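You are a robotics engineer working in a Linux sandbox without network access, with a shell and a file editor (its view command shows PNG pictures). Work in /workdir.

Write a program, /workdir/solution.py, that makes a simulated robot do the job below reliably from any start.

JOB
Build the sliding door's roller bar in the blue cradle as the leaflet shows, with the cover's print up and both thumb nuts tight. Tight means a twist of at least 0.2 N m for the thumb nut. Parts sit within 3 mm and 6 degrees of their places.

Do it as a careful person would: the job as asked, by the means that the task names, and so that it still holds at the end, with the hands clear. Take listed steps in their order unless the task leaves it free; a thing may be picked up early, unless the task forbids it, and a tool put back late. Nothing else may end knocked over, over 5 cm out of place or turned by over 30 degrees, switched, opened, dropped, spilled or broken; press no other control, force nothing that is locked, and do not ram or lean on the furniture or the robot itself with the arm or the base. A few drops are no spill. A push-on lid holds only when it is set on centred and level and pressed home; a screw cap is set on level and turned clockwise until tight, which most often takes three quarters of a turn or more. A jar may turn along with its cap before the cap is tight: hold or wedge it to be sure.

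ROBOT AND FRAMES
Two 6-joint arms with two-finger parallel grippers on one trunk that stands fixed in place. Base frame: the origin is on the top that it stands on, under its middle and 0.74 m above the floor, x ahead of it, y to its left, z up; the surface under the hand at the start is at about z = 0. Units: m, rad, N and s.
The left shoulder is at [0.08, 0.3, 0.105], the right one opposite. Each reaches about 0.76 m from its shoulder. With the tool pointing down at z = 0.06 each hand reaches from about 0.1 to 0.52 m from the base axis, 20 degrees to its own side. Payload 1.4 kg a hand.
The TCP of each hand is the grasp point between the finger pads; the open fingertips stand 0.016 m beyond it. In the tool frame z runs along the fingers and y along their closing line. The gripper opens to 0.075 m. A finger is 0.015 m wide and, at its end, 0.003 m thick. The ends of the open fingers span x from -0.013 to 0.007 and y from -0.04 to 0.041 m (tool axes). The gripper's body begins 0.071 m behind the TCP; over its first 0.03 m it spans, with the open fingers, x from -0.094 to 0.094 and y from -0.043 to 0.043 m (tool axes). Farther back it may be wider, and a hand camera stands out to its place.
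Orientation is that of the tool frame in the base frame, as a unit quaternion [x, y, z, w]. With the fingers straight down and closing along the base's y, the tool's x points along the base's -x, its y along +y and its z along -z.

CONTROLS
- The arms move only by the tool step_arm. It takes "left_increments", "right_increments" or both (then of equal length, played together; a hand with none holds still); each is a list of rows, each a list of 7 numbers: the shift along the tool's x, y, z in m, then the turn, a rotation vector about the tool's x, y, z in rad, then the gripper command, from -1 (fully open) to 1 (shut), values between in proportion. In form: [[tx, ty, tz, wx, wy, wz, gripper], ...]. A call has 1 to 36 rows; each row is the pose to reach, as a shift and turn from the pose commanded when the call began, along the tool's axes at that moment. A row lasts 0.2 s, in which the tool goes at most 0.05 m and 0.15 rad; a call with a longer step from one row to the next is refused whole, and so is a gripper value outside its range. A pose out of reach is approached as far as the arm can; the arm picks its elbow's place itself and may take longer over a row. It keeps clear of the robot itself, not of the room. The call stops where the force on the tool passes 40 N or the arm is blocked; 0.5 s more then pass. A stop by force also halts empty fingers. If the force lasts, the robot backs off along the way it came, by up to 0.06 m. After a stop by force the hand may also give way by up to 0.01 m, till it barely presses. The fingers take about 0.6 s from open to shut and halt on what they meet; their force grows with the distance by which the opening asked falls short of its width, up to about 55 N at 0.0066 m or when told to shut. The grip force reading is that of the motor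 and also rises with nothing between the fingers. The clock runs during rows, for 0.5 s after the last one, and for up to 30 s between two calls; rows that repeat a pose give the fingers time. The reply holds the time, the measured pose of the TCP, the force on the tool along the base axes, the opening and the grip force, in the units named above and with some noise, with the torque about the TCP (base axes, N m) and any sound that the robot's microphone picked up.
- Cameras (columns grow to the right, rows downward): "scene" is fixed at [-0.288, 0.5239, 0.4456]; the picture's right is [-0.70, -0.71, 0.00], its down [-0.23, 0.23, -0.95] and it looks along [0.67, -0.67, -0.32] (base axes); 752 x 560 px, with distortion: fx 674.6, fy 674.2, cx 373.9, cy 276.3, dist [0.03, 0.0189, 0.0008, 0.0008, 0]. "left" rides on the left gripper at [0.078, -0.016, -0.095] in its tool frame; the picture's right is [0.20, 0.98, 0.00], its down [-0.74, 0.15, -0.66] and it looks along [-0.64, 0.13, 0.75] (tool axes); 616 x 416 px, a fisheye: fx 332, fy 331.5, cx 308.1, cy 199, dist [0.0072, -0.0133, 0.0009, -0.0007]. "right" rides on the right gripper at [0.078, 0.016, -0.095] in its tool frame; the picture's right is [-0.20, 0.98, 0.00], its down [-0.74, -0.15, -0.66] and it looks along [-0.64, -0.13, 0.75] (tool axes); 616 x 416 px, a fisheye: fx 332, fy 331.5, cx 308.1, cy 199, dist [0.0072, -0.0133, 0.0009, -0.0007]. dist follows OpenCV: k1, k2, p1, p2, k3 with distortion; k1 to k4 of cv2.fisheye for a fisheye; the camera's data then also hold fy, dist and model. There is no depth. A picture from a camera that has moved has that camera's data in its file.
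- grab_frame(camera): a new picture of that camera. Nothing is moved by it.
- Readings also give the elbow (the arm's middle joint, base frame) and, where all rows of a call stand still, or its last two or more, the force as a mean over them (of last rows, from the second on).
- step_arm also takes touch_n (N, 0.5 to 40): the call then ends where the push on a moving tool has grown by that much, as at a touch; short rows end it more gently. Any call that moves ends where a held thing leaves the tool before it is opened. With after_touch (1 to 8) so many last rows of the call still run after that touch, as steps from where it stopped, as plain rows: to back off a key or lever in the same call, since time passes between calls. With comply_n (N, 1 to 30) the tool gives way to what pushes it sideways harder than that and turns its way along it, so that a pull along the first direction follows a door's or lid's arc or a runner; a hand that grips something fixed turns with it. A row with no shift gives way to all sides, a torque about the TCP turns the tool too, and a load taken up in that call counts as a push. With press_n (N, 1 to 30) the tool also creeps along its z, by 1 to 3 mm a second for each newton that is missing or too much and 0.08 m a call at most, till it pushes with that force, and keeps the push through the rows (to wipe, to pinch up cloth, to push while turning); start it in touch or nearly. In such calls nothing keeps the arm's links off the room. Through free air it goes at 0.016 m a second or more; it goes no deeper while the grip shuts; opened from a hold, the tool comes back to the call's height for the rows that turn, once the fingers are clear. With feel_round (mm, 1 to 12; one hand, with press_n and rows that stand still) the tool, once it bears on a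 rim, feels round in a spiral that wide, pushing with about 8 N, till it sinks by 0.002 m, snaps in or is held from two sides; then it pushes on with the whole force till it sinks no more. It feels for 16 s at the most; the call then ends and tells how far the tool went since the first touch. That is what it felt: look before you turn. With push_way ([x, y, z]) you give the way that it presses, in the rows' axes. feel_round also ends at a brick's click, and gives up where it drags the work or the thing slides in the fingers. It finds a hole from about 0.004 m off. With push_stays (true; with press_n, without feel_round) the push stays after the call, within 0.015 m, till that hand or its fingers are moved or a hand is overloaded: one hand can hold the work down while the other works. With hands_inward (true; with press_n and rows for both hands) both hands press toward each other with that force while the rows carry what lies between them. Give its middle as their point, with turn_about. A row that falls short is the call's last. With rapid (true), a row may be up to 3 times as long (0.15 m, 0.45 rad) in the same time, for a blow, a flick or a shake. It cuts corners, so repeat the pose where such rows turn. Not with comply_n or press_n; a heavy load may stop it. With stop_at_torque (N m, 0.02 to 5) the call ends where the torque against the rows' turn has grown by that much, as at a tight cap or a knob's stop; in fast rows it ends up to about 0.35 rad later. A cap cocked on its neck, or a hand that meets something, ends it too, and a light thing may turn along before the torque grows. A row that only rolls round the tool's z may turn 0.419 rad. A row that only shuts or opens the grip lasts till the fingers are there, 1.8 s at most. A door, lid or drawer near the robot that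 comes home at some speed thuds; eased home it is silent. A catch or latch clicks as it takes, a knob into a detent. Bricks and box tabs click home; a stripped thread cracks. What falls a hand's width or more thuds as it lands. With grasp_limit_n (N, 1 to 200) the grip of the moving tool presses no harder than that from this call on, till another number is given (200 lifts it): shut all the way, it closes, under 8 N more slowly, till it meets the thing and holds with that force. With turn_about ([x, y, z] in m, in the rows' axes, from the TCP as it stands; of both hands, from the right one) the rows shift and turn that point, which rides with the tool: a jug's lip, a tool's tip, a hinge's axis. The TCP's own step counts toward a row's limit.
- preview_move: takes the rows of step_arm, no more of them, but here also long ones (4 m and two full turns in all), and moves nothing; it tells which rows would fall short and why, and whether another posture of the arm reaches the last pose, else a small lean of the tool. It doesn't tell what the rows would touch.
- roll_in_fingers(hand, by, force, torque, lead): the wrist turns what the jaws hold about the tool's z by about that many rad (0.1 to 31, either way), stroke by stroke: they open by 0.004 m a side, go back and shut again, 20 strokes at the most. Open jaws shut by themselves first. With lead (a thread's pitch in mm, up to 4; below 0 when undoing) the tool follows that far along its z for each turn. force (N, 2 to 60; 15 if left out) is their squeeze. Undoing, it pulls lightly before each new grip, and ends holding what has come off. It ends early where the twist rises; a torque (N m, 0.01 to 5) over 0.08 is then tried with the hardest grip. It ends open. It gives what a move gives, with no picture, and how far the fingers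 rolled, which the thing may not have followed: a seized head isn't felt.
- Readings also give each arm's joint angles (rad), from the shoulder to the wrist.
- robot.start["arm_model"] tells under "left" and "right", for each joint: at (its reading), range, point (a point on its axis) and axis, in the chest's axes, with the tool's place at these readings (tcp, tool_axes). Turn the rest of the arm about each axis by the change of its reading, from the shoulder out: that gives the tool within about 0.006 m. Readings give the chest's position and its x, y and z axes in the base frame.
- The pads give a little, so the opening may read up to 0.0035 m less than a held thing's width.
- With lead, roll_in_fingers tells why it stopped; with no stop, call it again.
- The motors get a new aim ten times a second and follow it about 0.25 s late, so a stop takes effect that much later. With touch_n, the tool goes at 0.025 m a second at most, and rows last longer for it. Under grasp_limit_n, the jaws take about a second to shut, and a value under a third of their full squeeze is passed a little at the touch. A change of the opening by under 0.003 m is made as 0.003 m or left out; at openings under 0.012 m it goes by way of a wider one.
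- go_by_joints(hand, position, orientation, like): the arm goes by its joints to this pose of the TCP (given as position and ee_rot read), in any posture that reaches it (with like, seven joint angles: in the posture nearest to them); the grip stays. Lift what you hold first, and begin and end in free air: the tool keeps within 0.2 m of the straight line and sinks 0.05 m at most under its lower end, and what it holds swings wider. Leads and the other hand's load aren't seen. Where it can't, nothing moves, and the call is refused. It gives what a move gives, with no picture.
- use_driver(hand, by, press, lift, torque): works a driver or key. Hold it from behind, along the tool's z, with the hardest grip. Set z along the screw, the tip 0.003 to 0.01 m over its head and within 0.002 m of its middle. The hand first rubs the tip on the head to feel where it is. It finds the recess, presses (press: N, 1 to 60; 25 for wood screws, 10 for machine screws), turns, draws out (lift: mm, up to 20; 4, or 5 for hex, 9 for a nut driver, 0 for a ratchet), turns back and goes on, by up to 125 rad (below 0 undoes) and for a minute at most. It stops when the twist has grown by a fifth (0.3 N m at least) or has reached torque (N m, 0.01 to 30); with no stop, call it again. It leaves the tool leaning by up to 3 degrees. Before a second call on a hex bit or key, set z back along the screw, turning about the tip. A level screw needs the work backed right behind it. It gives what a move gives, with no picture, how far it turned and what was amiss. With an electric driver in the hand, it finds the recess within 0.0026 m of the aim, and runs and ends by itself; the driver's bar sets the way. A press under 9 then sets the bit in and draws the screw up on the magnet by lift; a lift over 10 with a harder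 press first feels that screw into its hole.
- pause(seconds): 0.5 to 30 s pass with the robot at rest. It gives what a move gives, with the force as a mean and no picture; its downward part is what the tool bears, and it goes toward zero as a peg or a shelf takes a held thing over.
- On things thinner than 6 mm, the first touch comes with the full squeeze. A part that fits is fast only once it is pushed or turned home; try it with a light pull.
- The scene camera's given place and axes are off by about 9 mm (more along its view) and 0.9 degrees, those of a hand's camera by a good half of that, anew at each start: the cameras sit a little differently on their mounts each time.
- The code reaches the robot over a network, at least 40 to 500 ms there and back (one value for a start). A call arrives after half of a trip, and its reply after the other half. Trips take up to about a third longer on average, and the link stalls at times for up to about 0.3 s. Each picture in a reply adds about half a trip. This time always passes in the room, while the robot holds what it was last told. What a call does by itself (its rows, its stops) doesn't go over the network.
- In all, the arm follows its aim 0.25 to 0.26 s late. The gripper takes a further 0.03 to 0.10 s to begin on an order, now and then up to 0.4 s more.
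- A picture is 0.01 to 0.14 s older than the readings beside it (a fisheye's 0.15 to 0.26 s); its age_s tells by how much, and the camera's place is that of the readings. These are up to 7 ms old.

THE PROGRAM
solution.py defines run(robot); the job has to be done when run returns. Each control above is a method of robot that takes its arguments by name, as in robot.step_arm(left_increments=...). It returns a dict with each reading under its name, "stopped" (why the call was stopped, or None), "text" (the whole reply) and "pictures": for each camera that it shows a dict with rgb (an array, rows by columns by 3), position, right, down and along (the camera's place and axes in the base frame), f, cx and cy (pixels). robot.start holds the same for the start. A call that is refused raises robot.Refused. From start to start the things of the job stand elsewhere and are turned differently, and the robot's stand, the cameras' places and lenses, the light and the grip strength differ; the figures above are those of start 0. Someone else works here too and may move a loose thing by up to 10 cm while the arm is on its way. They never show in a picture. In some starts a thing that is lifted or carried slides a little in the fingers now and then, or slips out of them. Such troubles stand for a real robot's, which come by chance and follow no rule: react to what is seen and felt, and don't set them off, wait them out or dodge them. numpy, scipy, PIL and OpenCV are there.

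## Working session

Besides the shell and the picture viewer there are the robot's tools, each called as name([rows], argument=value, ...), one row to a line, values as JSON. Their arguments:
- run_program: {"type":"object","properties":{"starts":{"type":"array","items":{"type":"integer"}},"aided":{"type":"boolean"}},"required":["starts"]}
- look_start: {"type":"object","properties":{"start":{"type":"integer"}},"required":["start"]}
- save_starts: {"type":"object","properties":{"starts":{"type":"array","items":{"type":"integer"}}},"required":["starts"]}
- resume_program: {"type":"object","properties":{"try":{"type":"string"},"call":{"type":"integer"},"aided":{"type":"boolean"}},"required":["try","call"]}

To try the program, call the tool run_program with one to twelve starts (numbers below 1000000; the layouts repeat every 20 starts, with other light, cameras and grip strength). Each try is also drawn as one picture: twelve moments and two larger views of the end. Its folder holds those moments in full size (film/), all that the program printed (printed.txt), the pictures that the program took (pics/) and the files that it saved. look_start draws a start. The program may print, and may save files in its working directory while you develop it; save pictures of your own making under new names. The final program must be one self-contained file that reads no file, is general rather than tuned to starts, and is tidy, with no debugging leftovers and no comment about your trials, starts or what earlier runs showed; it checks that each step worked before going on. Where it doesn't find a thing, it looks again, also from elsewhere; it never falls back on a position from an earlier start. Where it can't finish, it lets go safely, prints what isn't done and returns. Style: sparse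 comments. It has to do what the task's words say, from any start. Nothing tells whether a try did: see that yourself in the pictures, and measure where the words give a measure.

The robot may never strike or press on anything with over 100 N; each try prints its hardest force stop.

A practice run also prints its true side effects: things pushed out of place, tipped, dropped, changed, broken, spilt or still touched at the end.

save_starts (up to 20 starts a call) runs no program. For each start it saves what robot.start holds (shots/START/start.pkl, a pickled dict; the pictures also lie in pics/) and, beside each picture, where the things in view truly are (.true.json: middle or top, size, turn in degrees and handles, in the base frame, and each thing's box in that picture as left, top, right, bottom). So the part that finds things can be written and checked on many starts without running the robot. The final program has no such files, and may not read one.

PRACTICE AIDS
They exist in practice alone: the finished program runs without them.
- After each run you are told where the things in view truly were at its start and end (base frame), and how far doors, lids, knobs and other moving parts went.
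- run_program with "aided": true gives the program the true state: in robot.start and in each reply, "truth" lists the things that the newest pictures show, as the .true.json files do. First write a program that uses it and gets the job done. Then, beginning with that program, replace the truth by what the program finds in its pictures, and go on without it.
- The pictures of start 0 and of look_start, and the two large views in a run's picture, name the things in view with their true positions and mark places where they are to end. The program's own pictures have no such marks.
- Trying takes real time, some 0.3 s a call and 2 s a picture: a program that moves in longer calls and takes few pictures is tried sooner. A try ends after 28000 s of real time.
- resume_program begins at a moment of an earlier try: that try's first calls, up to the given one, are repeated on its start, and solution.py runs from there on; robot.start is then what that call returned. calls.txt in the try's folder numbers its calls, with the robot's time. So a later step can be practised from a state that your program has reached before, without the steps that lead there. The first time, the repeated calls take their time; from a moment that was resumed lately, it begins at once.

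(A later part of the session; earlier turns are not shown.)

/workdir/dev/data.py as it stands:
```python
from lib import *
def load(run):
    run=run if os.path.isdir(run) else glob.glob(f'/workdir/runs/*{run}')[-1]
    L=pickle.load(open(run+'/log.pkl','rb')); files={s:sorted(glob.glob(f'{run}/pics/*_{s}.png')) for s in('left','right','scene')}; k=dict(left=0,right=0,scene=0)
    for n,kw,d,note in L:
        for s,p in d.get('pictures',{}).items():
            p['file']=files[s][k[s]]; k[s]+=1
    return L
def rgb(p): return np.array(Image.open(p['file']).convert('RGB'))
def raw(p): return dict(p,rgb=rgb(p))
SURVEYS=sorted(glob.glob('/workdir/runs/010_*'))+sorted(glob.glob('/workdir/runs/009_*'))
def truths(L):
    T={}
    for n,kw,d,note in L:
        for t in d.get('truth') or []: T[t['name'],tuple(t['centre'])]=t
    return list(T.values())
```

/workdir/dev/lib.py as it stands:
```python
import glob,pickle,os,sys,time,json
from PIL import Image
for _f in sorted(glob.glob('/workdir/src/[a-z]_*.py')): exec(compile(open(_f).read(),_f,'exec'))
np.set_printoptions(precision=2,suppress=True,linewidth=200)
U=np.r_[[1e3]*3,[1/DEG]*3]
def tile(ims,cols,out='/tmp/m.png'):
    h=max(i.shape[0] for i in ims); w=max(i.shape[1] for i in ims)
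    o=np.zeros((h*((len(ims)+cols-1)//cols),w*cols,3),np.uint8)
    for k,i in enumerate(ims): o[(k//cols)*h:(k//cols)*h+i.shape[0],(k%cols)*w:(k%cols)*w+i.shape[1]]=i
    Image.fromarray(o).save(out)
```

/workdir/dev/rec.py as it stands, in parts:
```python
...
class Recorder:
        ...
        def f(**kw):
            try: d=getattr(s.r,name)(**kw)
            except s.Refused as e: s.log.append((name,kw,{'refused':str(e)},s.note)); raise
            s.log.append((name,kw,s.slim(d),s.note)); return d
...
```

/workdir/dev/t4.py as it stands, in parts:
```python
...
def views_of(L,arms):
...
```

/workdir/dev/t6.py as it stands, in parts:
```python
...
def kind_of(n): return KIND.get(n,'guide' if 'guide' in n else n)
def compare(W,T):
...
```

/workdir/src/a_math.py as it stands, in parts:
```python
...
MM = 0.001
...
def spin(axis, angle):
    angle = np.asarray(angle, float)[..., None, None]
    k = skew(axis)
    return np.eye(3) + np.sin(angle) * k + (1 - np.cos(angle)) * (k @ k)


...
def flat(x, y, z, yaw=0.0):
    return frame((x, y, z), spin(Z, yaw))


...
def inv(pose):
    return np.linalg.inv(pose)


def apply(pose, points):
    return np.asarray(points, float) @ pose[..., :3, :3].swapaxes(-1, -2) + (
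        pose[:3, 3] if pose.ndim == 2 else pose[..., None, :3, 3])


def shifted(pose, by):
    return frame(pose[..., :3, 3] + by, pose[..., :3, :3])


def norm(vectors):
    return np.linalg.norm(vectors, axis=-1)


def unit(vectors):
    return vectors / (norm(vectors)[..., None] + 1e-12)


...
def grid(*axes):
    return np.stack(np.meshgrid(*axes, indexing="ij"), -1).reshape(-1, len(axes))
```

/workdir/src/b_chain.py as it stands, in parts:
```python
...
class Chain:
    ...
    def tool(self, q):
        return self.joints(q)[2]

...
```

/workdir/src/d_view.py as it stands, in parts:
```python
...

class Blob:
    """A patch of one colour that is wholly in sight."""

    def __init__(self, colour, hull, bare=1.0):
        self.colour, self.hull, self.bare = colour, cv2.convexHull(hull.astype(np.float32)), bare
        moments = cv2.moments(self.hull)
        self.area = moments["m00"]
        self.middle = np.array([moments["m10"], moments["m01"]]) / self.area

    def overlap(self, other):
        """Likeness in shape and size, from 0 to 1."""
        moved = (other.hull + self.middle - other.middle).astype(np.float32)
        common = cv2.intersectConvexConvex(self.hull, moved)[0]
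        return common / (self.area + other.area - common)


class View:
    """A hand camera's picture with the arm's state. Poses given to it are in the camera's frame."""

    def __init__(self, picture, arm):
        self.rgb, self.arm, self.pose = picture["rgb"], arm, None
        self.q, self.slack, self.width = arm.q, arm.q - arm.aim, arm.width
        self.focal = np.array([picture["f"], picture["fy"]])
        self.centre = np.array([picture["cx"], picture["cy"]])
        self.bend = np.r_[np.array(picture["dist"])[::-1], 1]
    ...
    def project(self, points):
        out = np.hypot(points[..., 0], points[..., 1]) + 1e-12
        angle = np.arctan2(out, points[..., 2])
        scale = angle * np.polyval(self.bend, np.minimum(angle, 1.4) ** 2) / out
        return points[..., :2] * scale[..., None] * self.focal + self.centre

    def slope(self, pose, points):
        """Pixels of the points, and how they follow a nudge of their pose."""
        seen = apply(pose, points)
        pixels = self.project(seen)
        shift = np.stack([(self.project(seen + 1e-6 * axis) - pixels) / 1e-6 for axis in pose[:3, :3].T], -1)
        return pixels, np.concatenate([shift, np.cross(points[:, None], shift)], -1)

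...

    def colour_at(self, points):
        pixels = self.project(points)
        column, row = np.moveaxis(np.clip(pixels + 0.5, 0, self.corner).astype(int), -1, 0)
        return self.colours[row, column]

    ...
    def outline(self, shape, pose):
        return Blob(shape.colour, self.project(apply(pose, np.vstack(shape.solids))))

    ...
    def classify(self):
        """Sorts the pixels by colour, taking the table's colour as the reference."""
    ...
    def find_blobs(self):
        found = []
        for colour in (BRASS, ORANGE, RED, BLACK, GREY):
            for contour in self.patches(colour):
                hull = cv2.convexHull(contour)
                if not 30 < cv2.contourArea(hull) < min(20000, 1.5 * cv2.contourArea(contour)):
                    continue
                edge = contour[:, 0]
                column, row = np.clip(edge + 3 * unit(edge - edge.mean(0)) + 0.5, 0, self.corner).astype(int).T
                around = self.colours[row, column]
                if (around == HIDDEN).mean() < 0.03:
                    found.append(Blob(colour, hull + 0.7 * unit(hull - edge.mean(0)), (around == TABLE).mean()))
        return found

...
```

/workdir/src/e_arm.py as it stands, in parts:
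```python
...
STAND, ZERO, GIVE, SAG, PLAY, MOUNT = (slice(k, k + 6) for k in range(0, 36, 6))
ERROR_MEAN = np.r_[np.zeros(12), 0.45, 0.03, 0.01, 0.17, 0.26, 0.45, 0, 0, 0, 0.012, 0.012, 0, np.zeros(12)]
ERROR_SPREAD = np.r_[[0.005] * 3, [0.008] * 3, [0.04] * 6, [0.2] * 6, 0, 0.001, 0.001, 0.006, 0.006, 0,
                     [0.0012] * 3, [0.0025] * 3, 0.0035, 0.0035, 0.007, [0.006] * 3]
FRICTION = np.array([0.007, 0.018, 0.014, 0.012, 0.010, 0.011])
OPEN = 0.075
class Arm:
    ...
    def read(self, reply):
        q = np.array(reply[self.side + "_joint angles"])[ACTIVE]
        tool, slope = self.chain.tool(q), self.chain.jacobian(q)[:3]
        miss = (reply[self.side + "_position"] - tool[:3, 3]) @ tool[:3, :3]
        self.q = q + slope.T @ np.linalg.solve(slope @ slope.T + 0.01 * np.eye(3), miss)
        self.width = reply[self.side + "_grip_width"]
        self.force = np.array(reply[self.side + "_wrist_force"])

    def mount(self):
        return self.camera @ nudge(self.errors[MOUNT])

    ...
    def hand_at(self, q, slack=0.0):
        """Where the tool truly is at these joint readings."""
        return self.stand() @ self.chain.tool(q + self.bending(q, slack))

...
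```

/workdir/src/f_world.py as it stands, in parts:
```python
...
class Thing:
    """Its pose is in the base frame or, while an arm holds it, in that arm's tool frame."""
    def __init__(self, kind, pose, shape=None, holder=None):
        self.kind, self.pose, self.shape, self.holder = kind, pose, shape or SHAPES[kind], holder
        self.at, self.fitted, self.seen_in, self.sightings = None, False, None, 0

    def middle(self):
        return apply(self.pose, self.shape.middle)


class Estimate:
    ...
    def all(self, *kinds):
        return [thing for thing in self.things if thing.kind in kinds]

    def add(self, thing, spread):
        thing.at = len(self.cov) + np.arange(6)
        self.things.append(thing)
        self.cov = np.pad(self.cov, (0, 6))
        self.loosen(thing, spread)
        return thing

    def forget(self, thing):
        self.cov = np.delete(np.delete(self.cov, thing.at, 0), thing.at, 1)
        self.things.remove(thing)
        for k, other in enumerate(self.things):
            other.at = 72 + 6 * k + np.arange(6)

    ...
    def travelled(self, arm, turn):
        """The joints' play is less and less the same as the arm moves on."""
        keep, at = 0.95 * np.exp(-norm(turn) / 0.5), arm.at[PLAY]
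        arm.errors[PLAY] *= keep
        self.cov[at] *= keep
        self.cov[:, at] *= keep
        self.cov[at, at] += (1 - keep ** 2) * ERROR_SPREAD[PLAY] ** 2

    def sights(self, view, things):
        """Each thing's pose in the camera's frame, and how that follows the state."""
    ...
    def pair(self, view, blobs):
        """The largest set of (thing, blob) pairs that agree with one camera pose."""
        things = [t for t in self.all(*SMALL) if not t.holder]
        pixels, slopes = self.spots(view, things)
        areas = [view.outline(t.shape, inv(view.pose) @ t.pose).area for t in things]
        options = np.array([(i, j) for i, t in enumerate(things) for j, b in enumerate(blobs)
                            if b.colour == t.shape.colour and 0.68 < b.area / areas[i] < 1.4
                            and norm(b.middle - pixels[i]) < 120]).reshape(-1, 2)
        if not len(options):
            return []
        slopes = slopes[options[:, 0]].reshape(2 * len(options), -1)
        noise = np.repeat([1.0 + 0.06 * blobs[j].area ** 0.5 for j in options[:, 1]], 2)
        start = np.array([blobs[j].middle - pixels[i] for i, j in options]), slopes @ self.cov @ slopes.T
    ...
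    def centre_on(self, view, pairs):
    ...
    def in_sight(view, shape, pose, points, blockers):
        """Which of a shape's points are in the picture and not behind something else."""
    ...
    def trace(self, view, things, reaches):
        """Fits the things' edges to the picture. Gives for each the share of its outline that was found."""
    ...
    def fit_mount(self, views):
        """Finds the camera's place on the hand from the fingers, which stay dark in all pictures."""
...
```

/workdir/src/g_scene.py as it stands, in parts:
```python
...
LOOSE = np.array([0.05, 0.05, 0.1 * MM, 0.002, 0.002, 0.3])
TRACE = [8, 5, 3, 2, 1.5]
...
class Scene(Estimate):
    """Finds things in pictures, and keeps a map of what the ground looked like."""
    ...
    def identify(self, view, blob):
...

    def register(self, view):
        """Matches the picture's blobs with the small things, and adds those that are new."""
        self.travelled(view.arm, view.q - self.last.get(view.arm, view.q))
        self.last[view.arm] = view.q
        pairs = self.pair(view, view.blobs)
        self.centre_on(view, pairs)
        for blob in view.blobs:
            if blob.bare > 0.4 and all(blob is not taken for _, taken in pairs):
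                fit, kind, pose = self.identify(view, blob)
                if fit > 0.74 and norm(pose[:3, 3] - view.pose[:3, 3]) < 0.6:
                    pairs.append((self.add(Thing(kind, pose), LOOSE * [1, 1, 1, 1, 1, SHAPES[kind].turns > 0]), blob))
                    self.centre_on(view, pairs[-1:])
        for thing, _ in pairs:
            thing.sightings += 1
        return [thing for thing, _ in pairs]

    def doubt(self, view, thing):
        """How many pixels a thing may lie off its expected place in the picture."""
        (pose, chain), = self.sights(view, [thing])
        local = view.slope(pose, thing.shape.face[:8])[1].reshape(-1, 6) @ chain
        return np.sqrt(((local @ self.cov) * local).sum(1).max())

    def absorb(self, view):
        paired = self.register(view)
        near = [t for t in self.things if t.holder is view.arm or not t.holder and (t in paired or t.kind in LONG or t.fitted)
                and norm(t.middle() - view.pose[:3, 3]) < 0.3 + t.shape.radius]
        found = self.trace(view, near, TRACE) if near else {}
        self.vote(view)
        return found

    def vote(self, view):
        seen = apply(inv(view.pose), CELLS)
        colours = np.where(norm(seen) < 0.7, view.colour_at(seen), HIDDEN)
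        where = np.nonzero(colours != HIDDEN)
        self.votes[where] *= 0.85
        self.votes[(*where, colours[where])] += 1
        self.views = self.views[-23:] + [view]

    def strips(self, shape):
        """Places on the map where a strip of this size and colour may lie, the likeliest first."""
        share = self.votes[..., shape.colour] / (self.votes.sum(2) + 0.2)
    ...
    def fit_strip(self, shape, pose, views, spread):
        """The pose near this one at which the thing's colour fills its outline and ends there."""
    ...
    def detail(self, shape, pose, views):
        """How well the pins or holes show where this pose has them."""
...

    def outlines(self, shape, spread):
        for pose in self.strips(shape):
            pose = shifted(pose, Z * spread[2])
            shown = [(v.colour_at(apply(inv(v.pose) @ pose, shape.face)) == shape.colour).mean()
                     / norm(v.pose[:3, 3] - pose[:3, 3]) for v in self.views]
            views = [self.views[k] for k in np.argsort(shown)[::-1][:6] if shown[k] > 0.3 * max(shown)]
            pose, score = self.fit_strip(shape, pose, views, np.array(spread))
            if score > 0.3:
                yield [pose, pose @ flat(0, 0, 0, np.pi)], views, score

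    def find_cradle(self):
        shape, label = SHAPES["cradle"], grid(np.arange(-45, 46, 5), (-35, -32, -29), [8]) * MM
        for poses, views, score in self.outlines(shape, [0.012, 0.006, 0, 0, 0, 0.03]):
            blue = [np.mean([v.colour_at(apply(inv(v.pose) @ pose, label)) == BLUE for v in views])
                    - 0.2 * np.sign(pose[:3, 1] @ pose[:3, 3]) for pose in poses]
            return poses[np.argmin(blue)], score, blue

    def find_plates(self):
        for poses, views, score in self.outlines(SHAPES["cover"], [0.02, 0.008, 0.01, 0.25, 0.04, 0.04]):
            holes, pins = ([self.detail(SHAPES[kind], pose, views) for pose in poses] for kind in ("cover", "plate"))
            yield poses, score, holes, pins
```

```bash
cd /workdir; python3 - <<'E'
p='/workdir/src/g_scene.py'; s=open(p).read()
a=s.index("    def register(self"); b=s.index("    def vote(")
s=s[:a]+'''    def register(self, view):
        self.travelled(view.arm, view.q - self.last.get(view.arm, view.q))
        self.last[view.arm] = view.q
        pairs = self.pair(view, view.blobs)
        self.centre_on(view, pairs)
        for thing, _ in pairs:
            thing.sightings += 1
        return [blob for _, blob in pairs]

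    def discover(self, view, known):
        for blob in view.blobs:
            if blob.bare > 0.4 and blob not in known:
                fit, kind, pose = self.identify(view, blob)
                if fit > 0.74 and norm(pose[:3, 3] - view.pose[:3, 3]) < 0.65:
                    rivals = [t for t in self.all(*SMALL) if not t.holder and t.shape.colour == blob.colour
                              and norm((t.pose - pose)[:2, 3]) < min(t.shape.size[:2])]
                    if any(t.fitted or t.fit > fit - 0.05 and t.range < view.range(pose) for t in rivals):
                        continue
                    for rival in rivals:
                        self.forget(rival)
                    thing = self.add(Thing(kind, pose), LOOSE * [1, 1, 1, 1, 1, SHAPES[kind].turns > 0])
                    thing.fit, thing.range = fit, view.range(pose)
                    self.centre_on(view, [(thing, blob)])

    def doubt(self, view, thing):
        """How many pixels a thing may lie off its expected place in the picture."""
        (pose, chain), = self.sights(view, [thing])
        local = view.slope(pose, thing.shape.face[:8])[1].reshape(-1, 6) @ chain
        return np.sqrt(((local @ self.cov) * local).sum(1).mean())

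    def refine(self, view):
        near = [t for t in self.things if t.holder is view.arm or not t.holder
                and view.range(t.pose) < 0.33 + 2 * t.shape.radius and self.doubt(view, t) < 12
                and (view.colour_at(apply(inv(view.pose) @ t.pose, t.shape.face)) != HIDDEN).any()]
        return self.trace(view, near, TRACE)

    def drop_vanished(self, view):
        blockers = self.blockers(view)
        for thing in [t for t in self.things if not t.holder and t.kind != "cradle" and view.range(t.pose) < 0.5]:
            pose = inv(view.pose) @ thing.pose
            colours = view.colour_at(apply(pose, thing.shape.face))
            colours = colours[self.in_sight(view, thing.shape, pose, thing.shape.face, blockers) & (colours != HIDDEN)]
            small = min(thing.shape.size[:2]) * view.focal[0] / view.range(thing.pose) < 3 * self.doubt(view, thing)
            if len(colours) > 0.4 * len(thing.shape.face) and (colours == TABLE).mean() > 0.6 and not small:
                self.forget(thing)
                self.views = self.views if thing.kind in SMALL else []

    def absorb(self, view):
        self.discover(view, self.register(view))
        found = self.refine(view)
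        self.drop_vanished(view)
        self.vote(view)
        return found

    def settle_in(self, views):
        """Takes in the first pictures, beginning with those that overlap most."""
        for arm in self.arms:
            own = [view for view in views if view.arm is arm]
            self.fit_mount(own)
            for view in own:
                view.classify()
        waiting = list(views)
        while waiting:
            view = max(waiting, key=lambda v: (len(self.pair(v, v.blobs)), sum(b.bare > 0.5 for b in v.blobs)))
            waiting.remove(view)
            self.discover(view, self.register(view))
        for view in views:
            self.absorb(view)

'''+s[b:]
a=s.index("    def outlines(self")
s=s[:a]+'''    def outlines(self, shape, spread):
        for pose in self.strips(shape):
            if any(t.shape.colour == shape.colour and norm((t.pose - pose)[:2, 3]) < 0.04 for t in self.all(*LONG)):
                continue
            pose = shifted(pose, Z * spread[2])
            shown = [(v.colour_at(apply(inv(v.pose) @ pose, shape.face)) == shape.colour).mean() / v.range(pose)
                     for v in self.views]
            views = [self.views[k] for k in np.argsort(shown)[::-1][:6] if shown[k] > 0.3 * max(shown)]
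            if len(views) > 1:
                pose, score = self.fit_strip(shape, pose, views, np.array(spread))
                if score > 0.3:
                    yield [pose, pose @ flat(0, 0, 0, np.pi)], views

    def adopt(self, kind, pose, spread, views):
        """Adds a long thing if its edges show in the pictures."""
        thing, shares = self.add(Thing(kind, pose), spread), [0]
        for view in views[:4]:
            self.register(view)
            shares.append(self.refine(view).get(thing, 0))
        if max(shares) < 0.5:
            self.forget(thing)

    def find_long(self):
        if not self.all("cradle"):
            label = grid(np.arange(-45, 46, 5), (-35, -32, -29), [8]) * MM
            for poses, views in self.outlines(SHAPES["cradle"], [0.012, 0.006, 0, 0, 0, 0.03]):
                blue = [np.mean([v.colour_at(apply(inv(v.pose) @ pose, label)) == BLUE for v in views])
                        - 0.2 * np.sign(pose[:3, 1] @ pose[:3, 3]) for pose in poses]
                self.adopt("cradle", poses[np.argmin(blue)], [0.005, 0.005, 0.1 * MM, 0.001, 0.0005, 0.02], views)
                break
        if len(self.all("plate", "cover")) < 2:
            for poses, views in self.outlines(SHAPES["cover"], [0.02, 0.008, 0.01, 0.25, 0.04, 0.04]):
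                holes = [self.detail(SHAPES["cover"], pose, views) for pose in poses]
                pose = poses[np.argmax(holes)]
                kind = "plate" if self.detail(SHAPES["plate"], pose, views) > 0.64 * max(holes) else "cover"
                if max(holes) > 1.6 * min(holes) + 0.04 and not self.all(kind):
                    self.adopt(kind, pose, [0.005, 0.004, 0.004, 0.08, 0.02, 0.02], views)
'''
open(p,'w').write(s)
p='/workdir/src/d_view.py'; s=open(p).read()
s=s.replace('''    def colour_at(self''','''    def range(self, pose):
        return norm(pose[:3, 3] - self.pose[:3, 3])

    def colour_at(self''')
open(p,'w').write(s)
p='/workdir/src/f_world.py'; s=open(p).read()
s=s.replace("self.at, self.fitted, self.seen_in, self.sightings = None, False, None, 0","self.at, self.fitted, self.sightings, self.fit, self.range = None, False, 0, 0.0, np.inf")
open(p,'w').write(s)
E
cat > dev/t13.py <<'E'
from t6 import *
def fine(run,stat=None):
    L=load(run); arms=[Arm(L[0][2],s) for s in('left','right')]; W=Scene(arms); V=views_of(L,arms)
    A=[v for v in V if v.heading>0 and v.heading<70]
    for v in A: v.classify()
    W.settle_in(A); W.find_long(); n=len(W.all(*LONG))
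    for v in V:
        if v not in A:
            v.pose=v.arm.hand_at(v.q,v.slack)@v.arm.mount(); v.classify(); f=W.absorb(v)
            if stat is not None: stat.append((v,f,v.arm.errors[PLAY].copy()))
    W.find_long()
    return L,W,V,n
def rigid(W,T):
    P=[];Q=[];K=[]
    for t in T:
        k=kind_of(t['name']); x=min(W.all(k),key=lambda x:norm(x.middle()-t['centre']),default=None)
        if x is not None and norm(x.middle()-t['centre'])<.04: P.append(x.middle());Q.append(t['centre']);K.append(k)
    P=np.array(P);Q=np.array(Q); a=P[:,:2]-P[:,:2].mean(0); b=Q[:,:2]-Q[:,:2].mean(0); th=np.arctan2(np.cross(np.c_[a,0*a[:,0]],np.c_[b,0*b[:,0]])[:,2].sum(),(a*b).sum()); E=np.c_[a@spin(Z,th)[:2,:2].T-b,P[:,2]-Q[:,2]]*1e3
    return E,K
if __name__=='__main__':
  S=[]; ER=[]
  for run in SURVEYS:
    t=time.time(); L,W,V,n=fine(run,S); T=truths(L); E,K=rigid(W,T); ER+=[a.errors for a in W.arms]
    print(run[-7:],round(time.time()-t,1),n,len(W.all(*LONG)),compare(W,T).split('|')[0],'rms',np.sqrt((E**2).mean(0)),'worst',K[norm(E).argmax()],E[norm(E).argmax()])
  for k in SHAPES: print(k,np.percentile([s for v,f,p in S for t,s in f.items() if t.kind==k],[5,25,50,75]))
  print('play',np.std([p for v,f,p in S if len(f)>2],0)*1e3)
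  ER=np.array(ER)
  for n,s in(('stand',STAND),('zero',ZERO),('give',GIVE),('sag',SAG)): print(n,(ER[:,s].mean(0)*1e3).round(1),(ER[:,s].std(0)*1e3).round(1))
E
cd dev; python3 t13.py
```

```text
start22 6.8 3 3   rms [0.82 0.73 0.35] worst bush [-1.83 -0.14 -0.52]
start23 6.2 3 3 -bush +buffer(0)  rms [0.53 0.4  0.41] worst bush [-1.62 -0.02 -0.52]
start25 6.6 3 3 +nut(9) +spacer(0)  rms [0.73 0.76 0.47] worst bush [-1.67 -0.58 -0.54]
start26 6.0 3 3 -buffer +buffer(0)  rms [0.82 0.47 0.59] worst bush [-2.16  0.12 -0.51]
start27 5.6 3 3 -spacer -buffer -buffer  rms [1.84 0.66 0.41] worst guide [-5.97  1.18 -0.5 ]
start28 6.3 3 3   rms [1.1  3.24 0.64] worst wheel [-2.48  7.33 -0.  ]
start29 4.1 3 3 -bush -bush -spacer -wheel  rms [0.65 1.2  0.33] worst nut [0.89 3.26 0.  ]
start30 6.2 3 3 -bush -buffer  rms [0.37 0.69 0.45] worst wheel [0.45 1.89 0.02]
start33 6.3 3 3 -buffer  rms [0.72 1.   0.58] worst guide [-1.06 -3.34 -0.5 ]
start35 6.7 2 3 -bush  rms [0.89 0.85 0.49] worst plate [ 2.61  0.79 -1.5 ]
start37 5.9 2 3 +nut(22)  rms [1.62 0.53 0.5 ] worst guide [-4.4  -0.38 -0.5 ]
start39 6.0 3 3 +nut(5)  rms [0.77 0.41 0.36] worst bush [-1.38  1.32 -0.53]
_start0 6.1 3 3 +spacer(0) +spacer(0)  rms [0.94 0.51 0.56] worst bush [-2.91 -0.17 -0.5 ]
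_start1 6.1 2 3 -bush -buffer +nut(9)  rms [2.23 0.95 0.95] worst plate [ 7.36  3.18 -3.34]
start12 6.2 3 3 -bush +nut(13)  rms [0.59 0.57 0.44] worst nut [0.77 1.38 0.04]
_start4 5.9 3 3 +nut(6)  rms [1.95 0.78 0.45] worst guide [-6.81  1.95 -0.5 ]
cradle [0.7  0.88 0.98 1.  ]
plate [0.59 0.75 0.89 0.99]
cover [0.79 0.93 0.97 0.99]
bush [0.44 0.64 0.85 0.94]
wheel [0.92 1.   1.   1.  ]
spacer [0.69 1.   1.   1.  ]
nut [0.96 1.   1.   1.  ]
buffer [0.07 0.92 1.   1.  ]
guide [0.55 0.84 0.98 1.  ]
play [0.5  0.38 0.37 1.59 1.24 1.44]
stand [ -0.7  -0.4  -1.3   1.3 -11.7   0.1] [2.8 2.9 1.9 4.1 6.1 0.9]
zero [ 1.1  2.  -2.4  2.3  5.  -5.1] [18.5  6.7  8.3 44.6 34.4 34.4]
give [399.    7.3   6.4  35.6 172.   32.7] [110.7  63.6  57.1  65.2  94.1 232.1]
sag [ 0.   0.4 -0.   9.2 12.6  0. ] [0.  0.3 0.1 2.6 1.9 0. ]
```

```bash
cd /workdir; python3 - <<'E'
p='/workdir/src/d_view.py'; s=open(p).read()
a=s.index("class Blob"); b=s.index("class View")
s=s[:a]+'''class Blob:
    """A patch of one colour, made of one or more loops of pixels."""

    def __init__(self, colour, loops, bare=1.0):
        self.colour, self.loops, self.bare = colour, loops, bare
        moments = cv2.moments(cv2.convexHull(np.vstack(loops).astype(np.float32)))
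        self.area = moments["m00"] + 1e-9
        self.middle = np.array([moments["m10"], moments["m01"]]) / self.area

    def overlap(self, other):
        """Likeness in shape and size, from 0 to 1."""
        masks = np.zeros((2, 80, 80), np.uint8)
        for mask, blob in zip(masks, (self, other)):
            for loop in blob.loops:
                cv2.fillPoly(mask, [((loop - blob.middle) * 36 / self.area ** 0.5 + 40).astype(np.int32)], 1)
        return masks.all(0).sum() / masks.any(0).sum()


'''+s[b:]
s=s.replace("""        return Blob(shape.colour, self.project(apply(pose, np.vstack(shape.solids))))""","""        pixels = [self.project(apply(pose, corners)).astype(np.float32) for corners in shape.solids]
        return Blob(shape.colour, [cv2.convexHull(corners)[:, 0] for corners in pixels])""")
s=s.replace("""                hull = cv2.convexHull(contour)
                if not 30 < cv2.contourArea(hull) < min(20000, 1.5 * cv2.contourArea(contour)):
                    continue
                edge = contour[:, 0]
                column, row = np.clip(edge + 3 * unit(edge - edge.mean(0)) + 0.5, 0, self.corner).astype(int).T
""","""                if not 30 < cv2.contourArea(cv2.convexHull(contour)) < min(20000, 1.5 * cv2.contourArea(contour)):
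                    continue
                edge = contour[:, 0]
                outward = unit(edge - edge.mean(0))
                column, row = np.clip(edge + 3 * outward + 0.5, 0, self.corner).astype(int).T
""")
s=s.replace("Blob(colour, hull + 0.7 * unit(hull - edge.mean(0)), (around","Blob(colour, [edge + 0.7 * outward], (around")
open(p,'w').write(s)
p='/workdir/src/g_scene.py'; s=open(p).read()
a=s.index("    def discover(self"); b=s.index("    def doubt(")
s=s[:a]+'''    def discover(self, view, pairs):
        """Adds the things that are new, or that this picture shows to be other than was thought."""
        known = {blob: thing for thing, blob in pairs}
        for blob in view.blobs:
            fit, kind, pose = self.identify(view, blob) if blob.bare > 0.4 else (0, None, None)
            if fit < 0.74 or view.range(pose) > 0.65:
                continue
            if blob in known and fit < 0.07 + blob.overlap(view.outline(known[blob].shape, view.sees(known[blob].pose))):
                continue
            rivals = [t for t in self.all(*SMALL) if not t.holder and t.shape.colour == blob.colour
                      and norm((t.pose - pose)[:2, 3]) < 0.9 * min(t.shape.size[:2])]
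            if not any(t.fitted or t.nearest < 0.7 * view.range(pose) for t in rivals):
                for rival in rivals:
                    self.forget(rival)
                thing = self.add(Thing(kind, pose), LOOSE * [1, 1, 1, 1, 1, SHAPES[kind].turns > 0])
                thing.nearest = view.range(pose)
                self.centre_on(view, [(thing, blob)])

'''+s[b:]
s=s.replace("        return [blob for _, blob in pairs]","        return pairs")
s=s.replace("inv(view.pose) @ ","view.sees(@@")
import re
s=s.replace("view.sees(@@pose))","view.sees(pose)))").replace("view.sees(@@t.pose,","view.sees(t.pose),").replace("view.sees(@@thing.pose\n","view.sees(thing.pose)\n").replace("view.sees(@@poses,","view.sees(poses),").replace("view.sees(@@pose\n","view.sees(pose)\n").replace("inv(v.pose) @ pose,","v.sees(pose),")
assert '@@' not in s
open(p,'w').write(s)
p='/workdir/src/d_view.py'; s=open(p).read()
s=s.replace('''    def range(self''','''    def sees(self, pose):
        return inv(self.pose) @ pose

    def range(self''')
open(p,'w').write(s)
p='/workdir/src/f_world.py'; s=open(p).read()
s=s.replace("self.at, self.fitted, self.sightings, self.fit, self.range = None, False, 0, 0.0, np.inf","self.at, self.fitted, self.sightings, self.nearest = None, False, 0, np.inf")
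s=s.replace("view.outline(t.shape, inv(view.pose) @ t.pose)","view.outline(t.shape, view.sees(t.pose))")
open(p,'w').write(s)
p='/workdir/src/e_arm.py'; s=open(p).read()
a=s.index("ERROR_MEAN"); b=s.index("FRICTION")
s=s[:a]+'''ERROR_MEAN = np.r_[0, 0, 0, 0, -0.011, 0, np.zeros(6), 0.42, 0, 0, 0.05, 0.2, 0.1, 0, 0, 0, 0.01, 0.012, np.zeros(13)]
ERROR_SPREAD = np.r_[[0.004] * 3, [0.007] * 3, 0.025, 0.012, 0.012, [0.045] * 3, 0.15, 0.08, 0.08, 0.1, 0.15, 0.3,
                     0, 0.001, 0.001, 0.004, 0.004, 0, [0.0012] * 3, [0.0025] * 3, 0.0035, 0.0035, 0.007, [0.006] * 3]
'''+s[b:]
open(p,'w').write(s)
E
cd dev; python3 t13.py
```

```text
start22 6.6 3 3 +spacer(0)  rms [0.74 0.69 0.34] worst bush [-1.65 -0.25 -0.53]
start23 6.1 3 3 -bush  rms [0.52 0.4  0.41] worst bush [-1.56 -0.06 -0.52]
start25 6.5 3 3 +nut(9)  rms [0.69 0.79 0.49] worst plate [-0.08  0.85  1.39]
start26 6.1 3 3 -buffer  rms [0.68 0.46 0.48] worst bush [-1.77  0.12 -0.51]
start27 5.5 3 3 -spacer -buffer -buffer  rms [1.85 0.63 0.4 ] worst guide [-6.1   1.24 -0.5 ]
start28 6.3 3 3   rms [0.7  1.41 0.39] worst wheel [-1.2   3.53 -0.01]
start29 4.2 3 3 -bush -bush -spacer -wheel  rms [0.61 1.16 0.32] worst nut [0.52 2.95 0.  ]
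start30 6.3 3 3 -bush -buffer  rms [0.33 0.62 0.43] worst wheel [0.42 1.59 0.02]
start33 6.4 3 3 -buffer  rms [0.74 0.95 0.56] worst guide [-0.98 -3.32 -0.5 ]
start35 6.8 2 3 -bush  rms [0.9  0.79 0.47] worst plate [ 2.67  0.75 -1.39]
start37 5.8 2 3 +nut(22)  rms [1.14 0.49 0.41] worst bush [-2.02 -1.09 -0.51]
start39 6.1 3 3 +nut(5)  rms [0.78 0.42 0.35] worst bush [-1.44  1.31 -0.53]
_start0 6.1 3 3 +spacer(0) +spacer(0)  rms [0.82 0.45 0.62] worst bush [-2.4  -0.05 -0.51]
_start1 5.8 2 3 -bush -buffer +nut(9)  rms [0.91 0.68 0.32] worst plate [ 2.4   1.84 -0.18]
start12 6.0 3 3 -bush +nut(13)  rms [0.58 0.54 0.45] worst nut [0.6  1.35 0.05]
_start4 5.7 3 3 +nut(5)  rms [1.79 0.79 0.43] worst guide [-6.32  2.12 -0.5 ]
cradle [0.7  0.89 0.99 1.  ]
plate [0.57 0.74 0.89 0.99]
cover [0.85 0.93 0.96 0.99]
bush [0.48 0.66 0.85 0.94]
wheel [0.9 1.  1.  1. ]
spacer [1. 1. 1. 1.]
nut [1. 1. 1. 1.]
buffer [0.3  0.94 1.   1.  ]
guide [0.89 0.97 0.98 1.  ]
play [0.5  0.35 0.34 1.47 1.23 1.38]
stand [ -0.6  -0.3  -0.9   1.  -13.1   0.2] [2.7 2.4 1.9 3.5 5.7 1.4]
zero [ 1.2  3.1 -1.2  1.   4.8 -5. ] [17.6  5.1  4.1 46.5 34.3 34.3]
give [380.8  -0.1   8.8  25.7 167.2 -14.3] [ 83.3  32.4  37.6  38.3  75.  230. ]
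sag [ 0.   0.4 -0.   9.3 12.3  0. ] [0.  0.3 0.2 1.8 1.1 0. ]
```

```bash
cd /workdir; python3 - <<'E'
import pickle,numpy as np
st=pickle.load(open('shots/0/start.pkl','rb')); m=st['arm_model']['left']
for k in m: print(k,np.round(m[k],3).tolist())
E
cd dev; python3 - <<'E'
from data import *
for run in SURVEYS[:8]:
    L=load(run); A=[Arm(L[0][2],s) for s in('left','right')]; S={a.side:[] for a in A}
    for n,kw,d,note in L[1:]:
        if n=='step_arm':
            for a in A: a.read(d)
        if n=='grab_frame':
            a=A[kw['camera']=='right']; S[a.side].append(np.r_[a.q-note[a.side],(inv(a.chain.tool(note[a.side]))@a.chain.tool(a.q))[:3,3]])
    for s in S: print(run[-2:],s[0],(np.mean(S[s],0)*1e3).round(),(np.std(S[s],0)*1e3).round(), L[0][2][s+'_position'])
E
```

```text
at [0.012, 0.431, 0.0, 1.371, 1.345, 1.56, 0.012]
range [[-2.583, 3.019], [-1.536, 2.059], [0.0, 0.0], [0.035, 3.054], [-1.536, 1.536], [0.035, 3.107], [-2.059, 2.059]]
point [[0.06, 0.3, -0.041], [0.08, 0.3, 0.0], [0.08, 0.3, 0.0], [0.19, 0.298, 0.24], [0.442, 0.296, 0.242], [0.482, 0.295, 0.168], [0.442, 0.295, 0.133]]
axis [[0.0, 0.0, -1.0], [0.012, 1.0, 0.0], [0.0, 0.0, 0.0], [0.012, 1.0, 0.0], [0.012, 1.0, 0.0], [1.0, -0.012, -0.004], [0.005, 0.011, 1.0]]
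22 l [-5.  2.  4.  1. -1. -1.  2. -0.  1.] [ 6.  8. 15. 14.  9. 12.  6.  3.  4.] [0.3975, 0.2935, 0.1172]
22 r [ 4.  1.  6.  1. -1. -0.  2.  2.  1.] [ 7.  8. 14. 11.  8. 12.  5.  3.  4.] [0.3969, -0.2943, 0.1243]
23 l [-3.  2.  5.  1.  0. -0.  2. -0.  1.] [ 6.  9. 15. 11.  9. 13.  6.  3.  4.] [0.3966, 0.2935, 0.1177]
23 r [ 0.  1.  7.  1.  0. -1.  2.  1.  1.] [ 5.  8. 15. 10.  9. 12.  6.  3.  3.] [0.3973, -0.2946, 0.1251]
25 l [-1.  1.  2.  5.  0.  0.  2. -1.  0.] [ 5.  9. 13. 15. 11. 12.  6.  3.  3.] [0.398, 0.293, 0.1174]
25 r [ 2.  1.  3.  3.  3. -1.  2.  1.  0.] [ 6.  7. 15. 12. 12. 11.  6.  3.  3.] [0.3975, -0.2943, 0.1249]
26 l [-1.  1.  4.  3. -0.  1.  2. -1.  1.] [ 5.  9. 14. 14.  8. 12.  6.  3.  4.] [0.3972, 0.2944, 0.1176]
26 r [2. 1. 3. 2. 1. 1. 2. 1. 1.] [ 7.  8. 14. 10. 10. 12.  5.  3.  4.] [0.3971, -0.2935, 0.1247]
27 l [-1. -1.  4.  4. -1.  0.  3. -1.  0.] [ 4. 10. 15. 12.  9. 13.  6.  3.  3.] [0.3949, 0.2944, 0.1177]
27 r [ 4.  4.  3.  3. -0. -1.  2.  2.  1.] [ 7.  7. 15. 12. 10. 14.  6.  3.  4.] [0.3977, -0.2938, 0.124]
28 l [-0.  3.  3.  1. -1. -1.  1. -1.  1.] [ 5. 10. 15. 14.  8. 11.  6.  3.  4.] [0.3979, 0.2949, 0.1197]
28 r [5. 0. 5. 2. 4. 0. 2. 1. 1.] [ 9.  8. 14. 14. 13. 13.  6.  3.  3.] [0.397, -0.2935, 0.1255]
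29 l [-37.  67. -93.  -8.  66. 132. -20.  14.  -6.] [ 78. 123. 168.  23. 144. 227.  47.  37.  17.] [0.1885, 0.6299, 0.1138]
29 r [-21. -97.   4.  42.   8. 166.  13.   3. -18.] [ 72. 179.  68.  67.  88. 280.  25.  20.  30.] [0.2986, -0.243, 0.1268]
30 l [-2.  2.  4.  2. -3. -1.  2. -1.  1.] [ 5.  8. 15. 14. 11. 12.  6.  3.  4.] [0.3972, 0.2932, 0.1175]
30 r [ 1.  0.  5.  3.  3. -0.  2.  1.  1.] [ 5.  9. 15. 12.  7. 11.  6.  3.  3.] [0.3973, -0.2949, 0.1253]Traceback (most recent call last):
  File "<stdin>", line 3, in <module>
    return _wrapfunc(a, 'round', decimals=decimals, out=out)
    return _wrapit(obj, method, *args, **kwds)
    result = getattr(arr, method)(*args, **kwds)
numpy._core._exceptions._UFuncOutputCastingError: Cannot cast ufunc 'multiply' output from dtype('float64') to dtype('bool') with casting rule 'same_kind'
```

```bash
cd /workdir; python3 - <<'E'
import pickle,numpy as np
for k in range(20):
    st=pickle.load(open(f'shots/{k}/start.pkl','rb')); print(k,*[(st[s+'_position'],np.round(st[s+'_joint angles'],2)[[0,1,3,4,5,6]].tolist()) for s in('left','right')])
E
```

```text
0 ([0.3972, 0.2937, 0.1072], [0.01, 0.43, 1.37, 1.34, 1.56, 0.01]) ([0.3978, -0.2947, 0.1243], [0.01, 0.44, 1.29, 1.42, 1.56, 0.01])
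1 ([0.194, 0.6227, 0.093], [-1.06, 0.39, 1.48, 1.28, 1.58, -1.05]) ([0.3982, -0.2948, 0.1258], [0.01, 0.44, 1.28, 1.42, 1.56, 0.01])
2 ([0.398, 0.2935, 0.1171], [0.01, 0.43, 1.33, 1.38, 1.56, 0.01]) ([0.3972, -0.2941, 0.1243], [0.01, 0.44, 1.29, 1.42, 1.56, 0.01])
3 ([0.3963, 0.2938, 0.118], [0.01, 0.43, 1.33, 1.39, 1.56, 0.01]) ([0.3972, -0.2947, 0.1252], [0.01, 0.44, 1.28, 1.43, 1.56, 0.01])
4 ([0.397, 0.2943, 0.1277], [0.01, 0.43, 1.29, 1.43, 1.56, 0.01]) ([0.397, -0.2939, 0.1255], [0.01, 0.44, 1.29, 1.42, 1.56, 0.02])
5 ([0.3979, 0.2931, 0.1174], [0.01, 0.43, 1.33, 1.38, 1.56, 0.01]) ([0.3976, -0.2944, 0.1249], [0.01, 0.44, 1.28, 1.43, 1.56, 0.01])
6 ([0.3972, 0.2945, 0.1173], [0.01, 0.43, 1.33, 1.38, 1.56, 0.01]) ([0.3971, -0.2935, 0.1247], [0.01, 0.44, 1.29, 1.43, 1.56, 0.01])
7 ([0.3951, 0.2943, 0.1179], [0.01, 0.43, 1.33, 1.39, 1.56, 0.01]) ([0.3977, -0.2938, 0.1239], [0.01, 0.44, 1.29, 1.42, 1.56, 0.02])
8 ([0.3976, 0.2949, 0.1195], [0.01, 0.43, 1.32, 1.39, 1.56, 0.01]) ([0.3969, -0.2933, 0.1256], [0.01, 0.44, 1.29, 1.42, 1.56, 0.01])
9 ([0.1884, 0.6298, 0.1137], [-1.09, 0.39, 1.4, 1.35, 1.58, -1.07]) ([0.2987, -0.2428, 0.1269], [0.19, 0.06, 1.75, 1.33, 1.56, 0.19])
10 ([0.3972, 0.2931, 0.1177], [0.01, 0.43, 1.33, 1.39, 1.56, 0.02]) ([0.3972, -0.2952, 0.1251], [0.01, 0.44, 1.29, 1.42, 1.56, 0.01])
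11 ([0.3966, 0.2939, 0.1169], [0.01, 0.43, 1.33, 1.39, 1.56, 0.01]) ([0.3972, -0.2941, 0.1245], [0.01, 0.44, 1.29, 1.43, 1.56, 0.01])
12 ([0.3968, 0.2934, 0.1167], [0.01, 0.43, 1.33, 1.38, 1.56, 0.01]) ([0.3973, -0.2945, 0.1244], [0.01, 0.44, 1.29, 1.42, 1.56, 0.01])
13 ([0.3979, 0.2936, 0.1094], [0.01, 0.43, 1.36, 1.35, 1.56, 0.02]) ([0.3967, -0.2941, 0.1238], [0.01, 0.44, 1.29, 1.43, 1.56, 0.01])
14 ([0.3977, 0.2936, 0.1251], [0.01, 0.44, 1.29, 1.42, 1.56, 0.01]) ([0.3972, -0.294, 0.1247], [0.01, 0.44, 1.29, 1.43, 1.56, 0.01])
15 ([0.3965, 0.293, 0.1174], [0.01, 0.43, 1.33, 1.39, 1.56, 0.01]) ([0.3971, -0.2945, 0.1246], [0.01, 0.44, 1.29, 1.42, 1.56, 0.01])
16 ([0.398, 0.2948, 0.1117], [0.01, 0.44, 1.35, 1.36, 1.56, 0.01]) ([0.3974, -0.294, 0.1242], [0.01, 0.44, 1.29, 1.42, 1.56, 0.02])
17 ([0.1882, 0.6302, 0.1133], [-1.09, 0.39, 1.4, 1.35, 1.58, -1.07]) ([0.3972, -0.2948, 0.1255], [0.01, 0.44, 1.29, 1.42, 1.56, 0.01])
18 ([0.3969, 0.2938, 0.1173], [0.01, 0.43, 1.33, 1.39, 1.56, 0.02]) ([0.3977, -0.2943, 0.1248], [0.01, 0.44, 1.29, 1.42, 1.56, 0.01])
19 ([0.3974, 0.2939, 0.1172], [0.01, 0.43, 1.33, 1.38, 1.56, 0.01]) ([0.3972, -0.294, 0.1253], [0.01, 0.44, 1.29, 1.42, 1.56, 0.01])
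```

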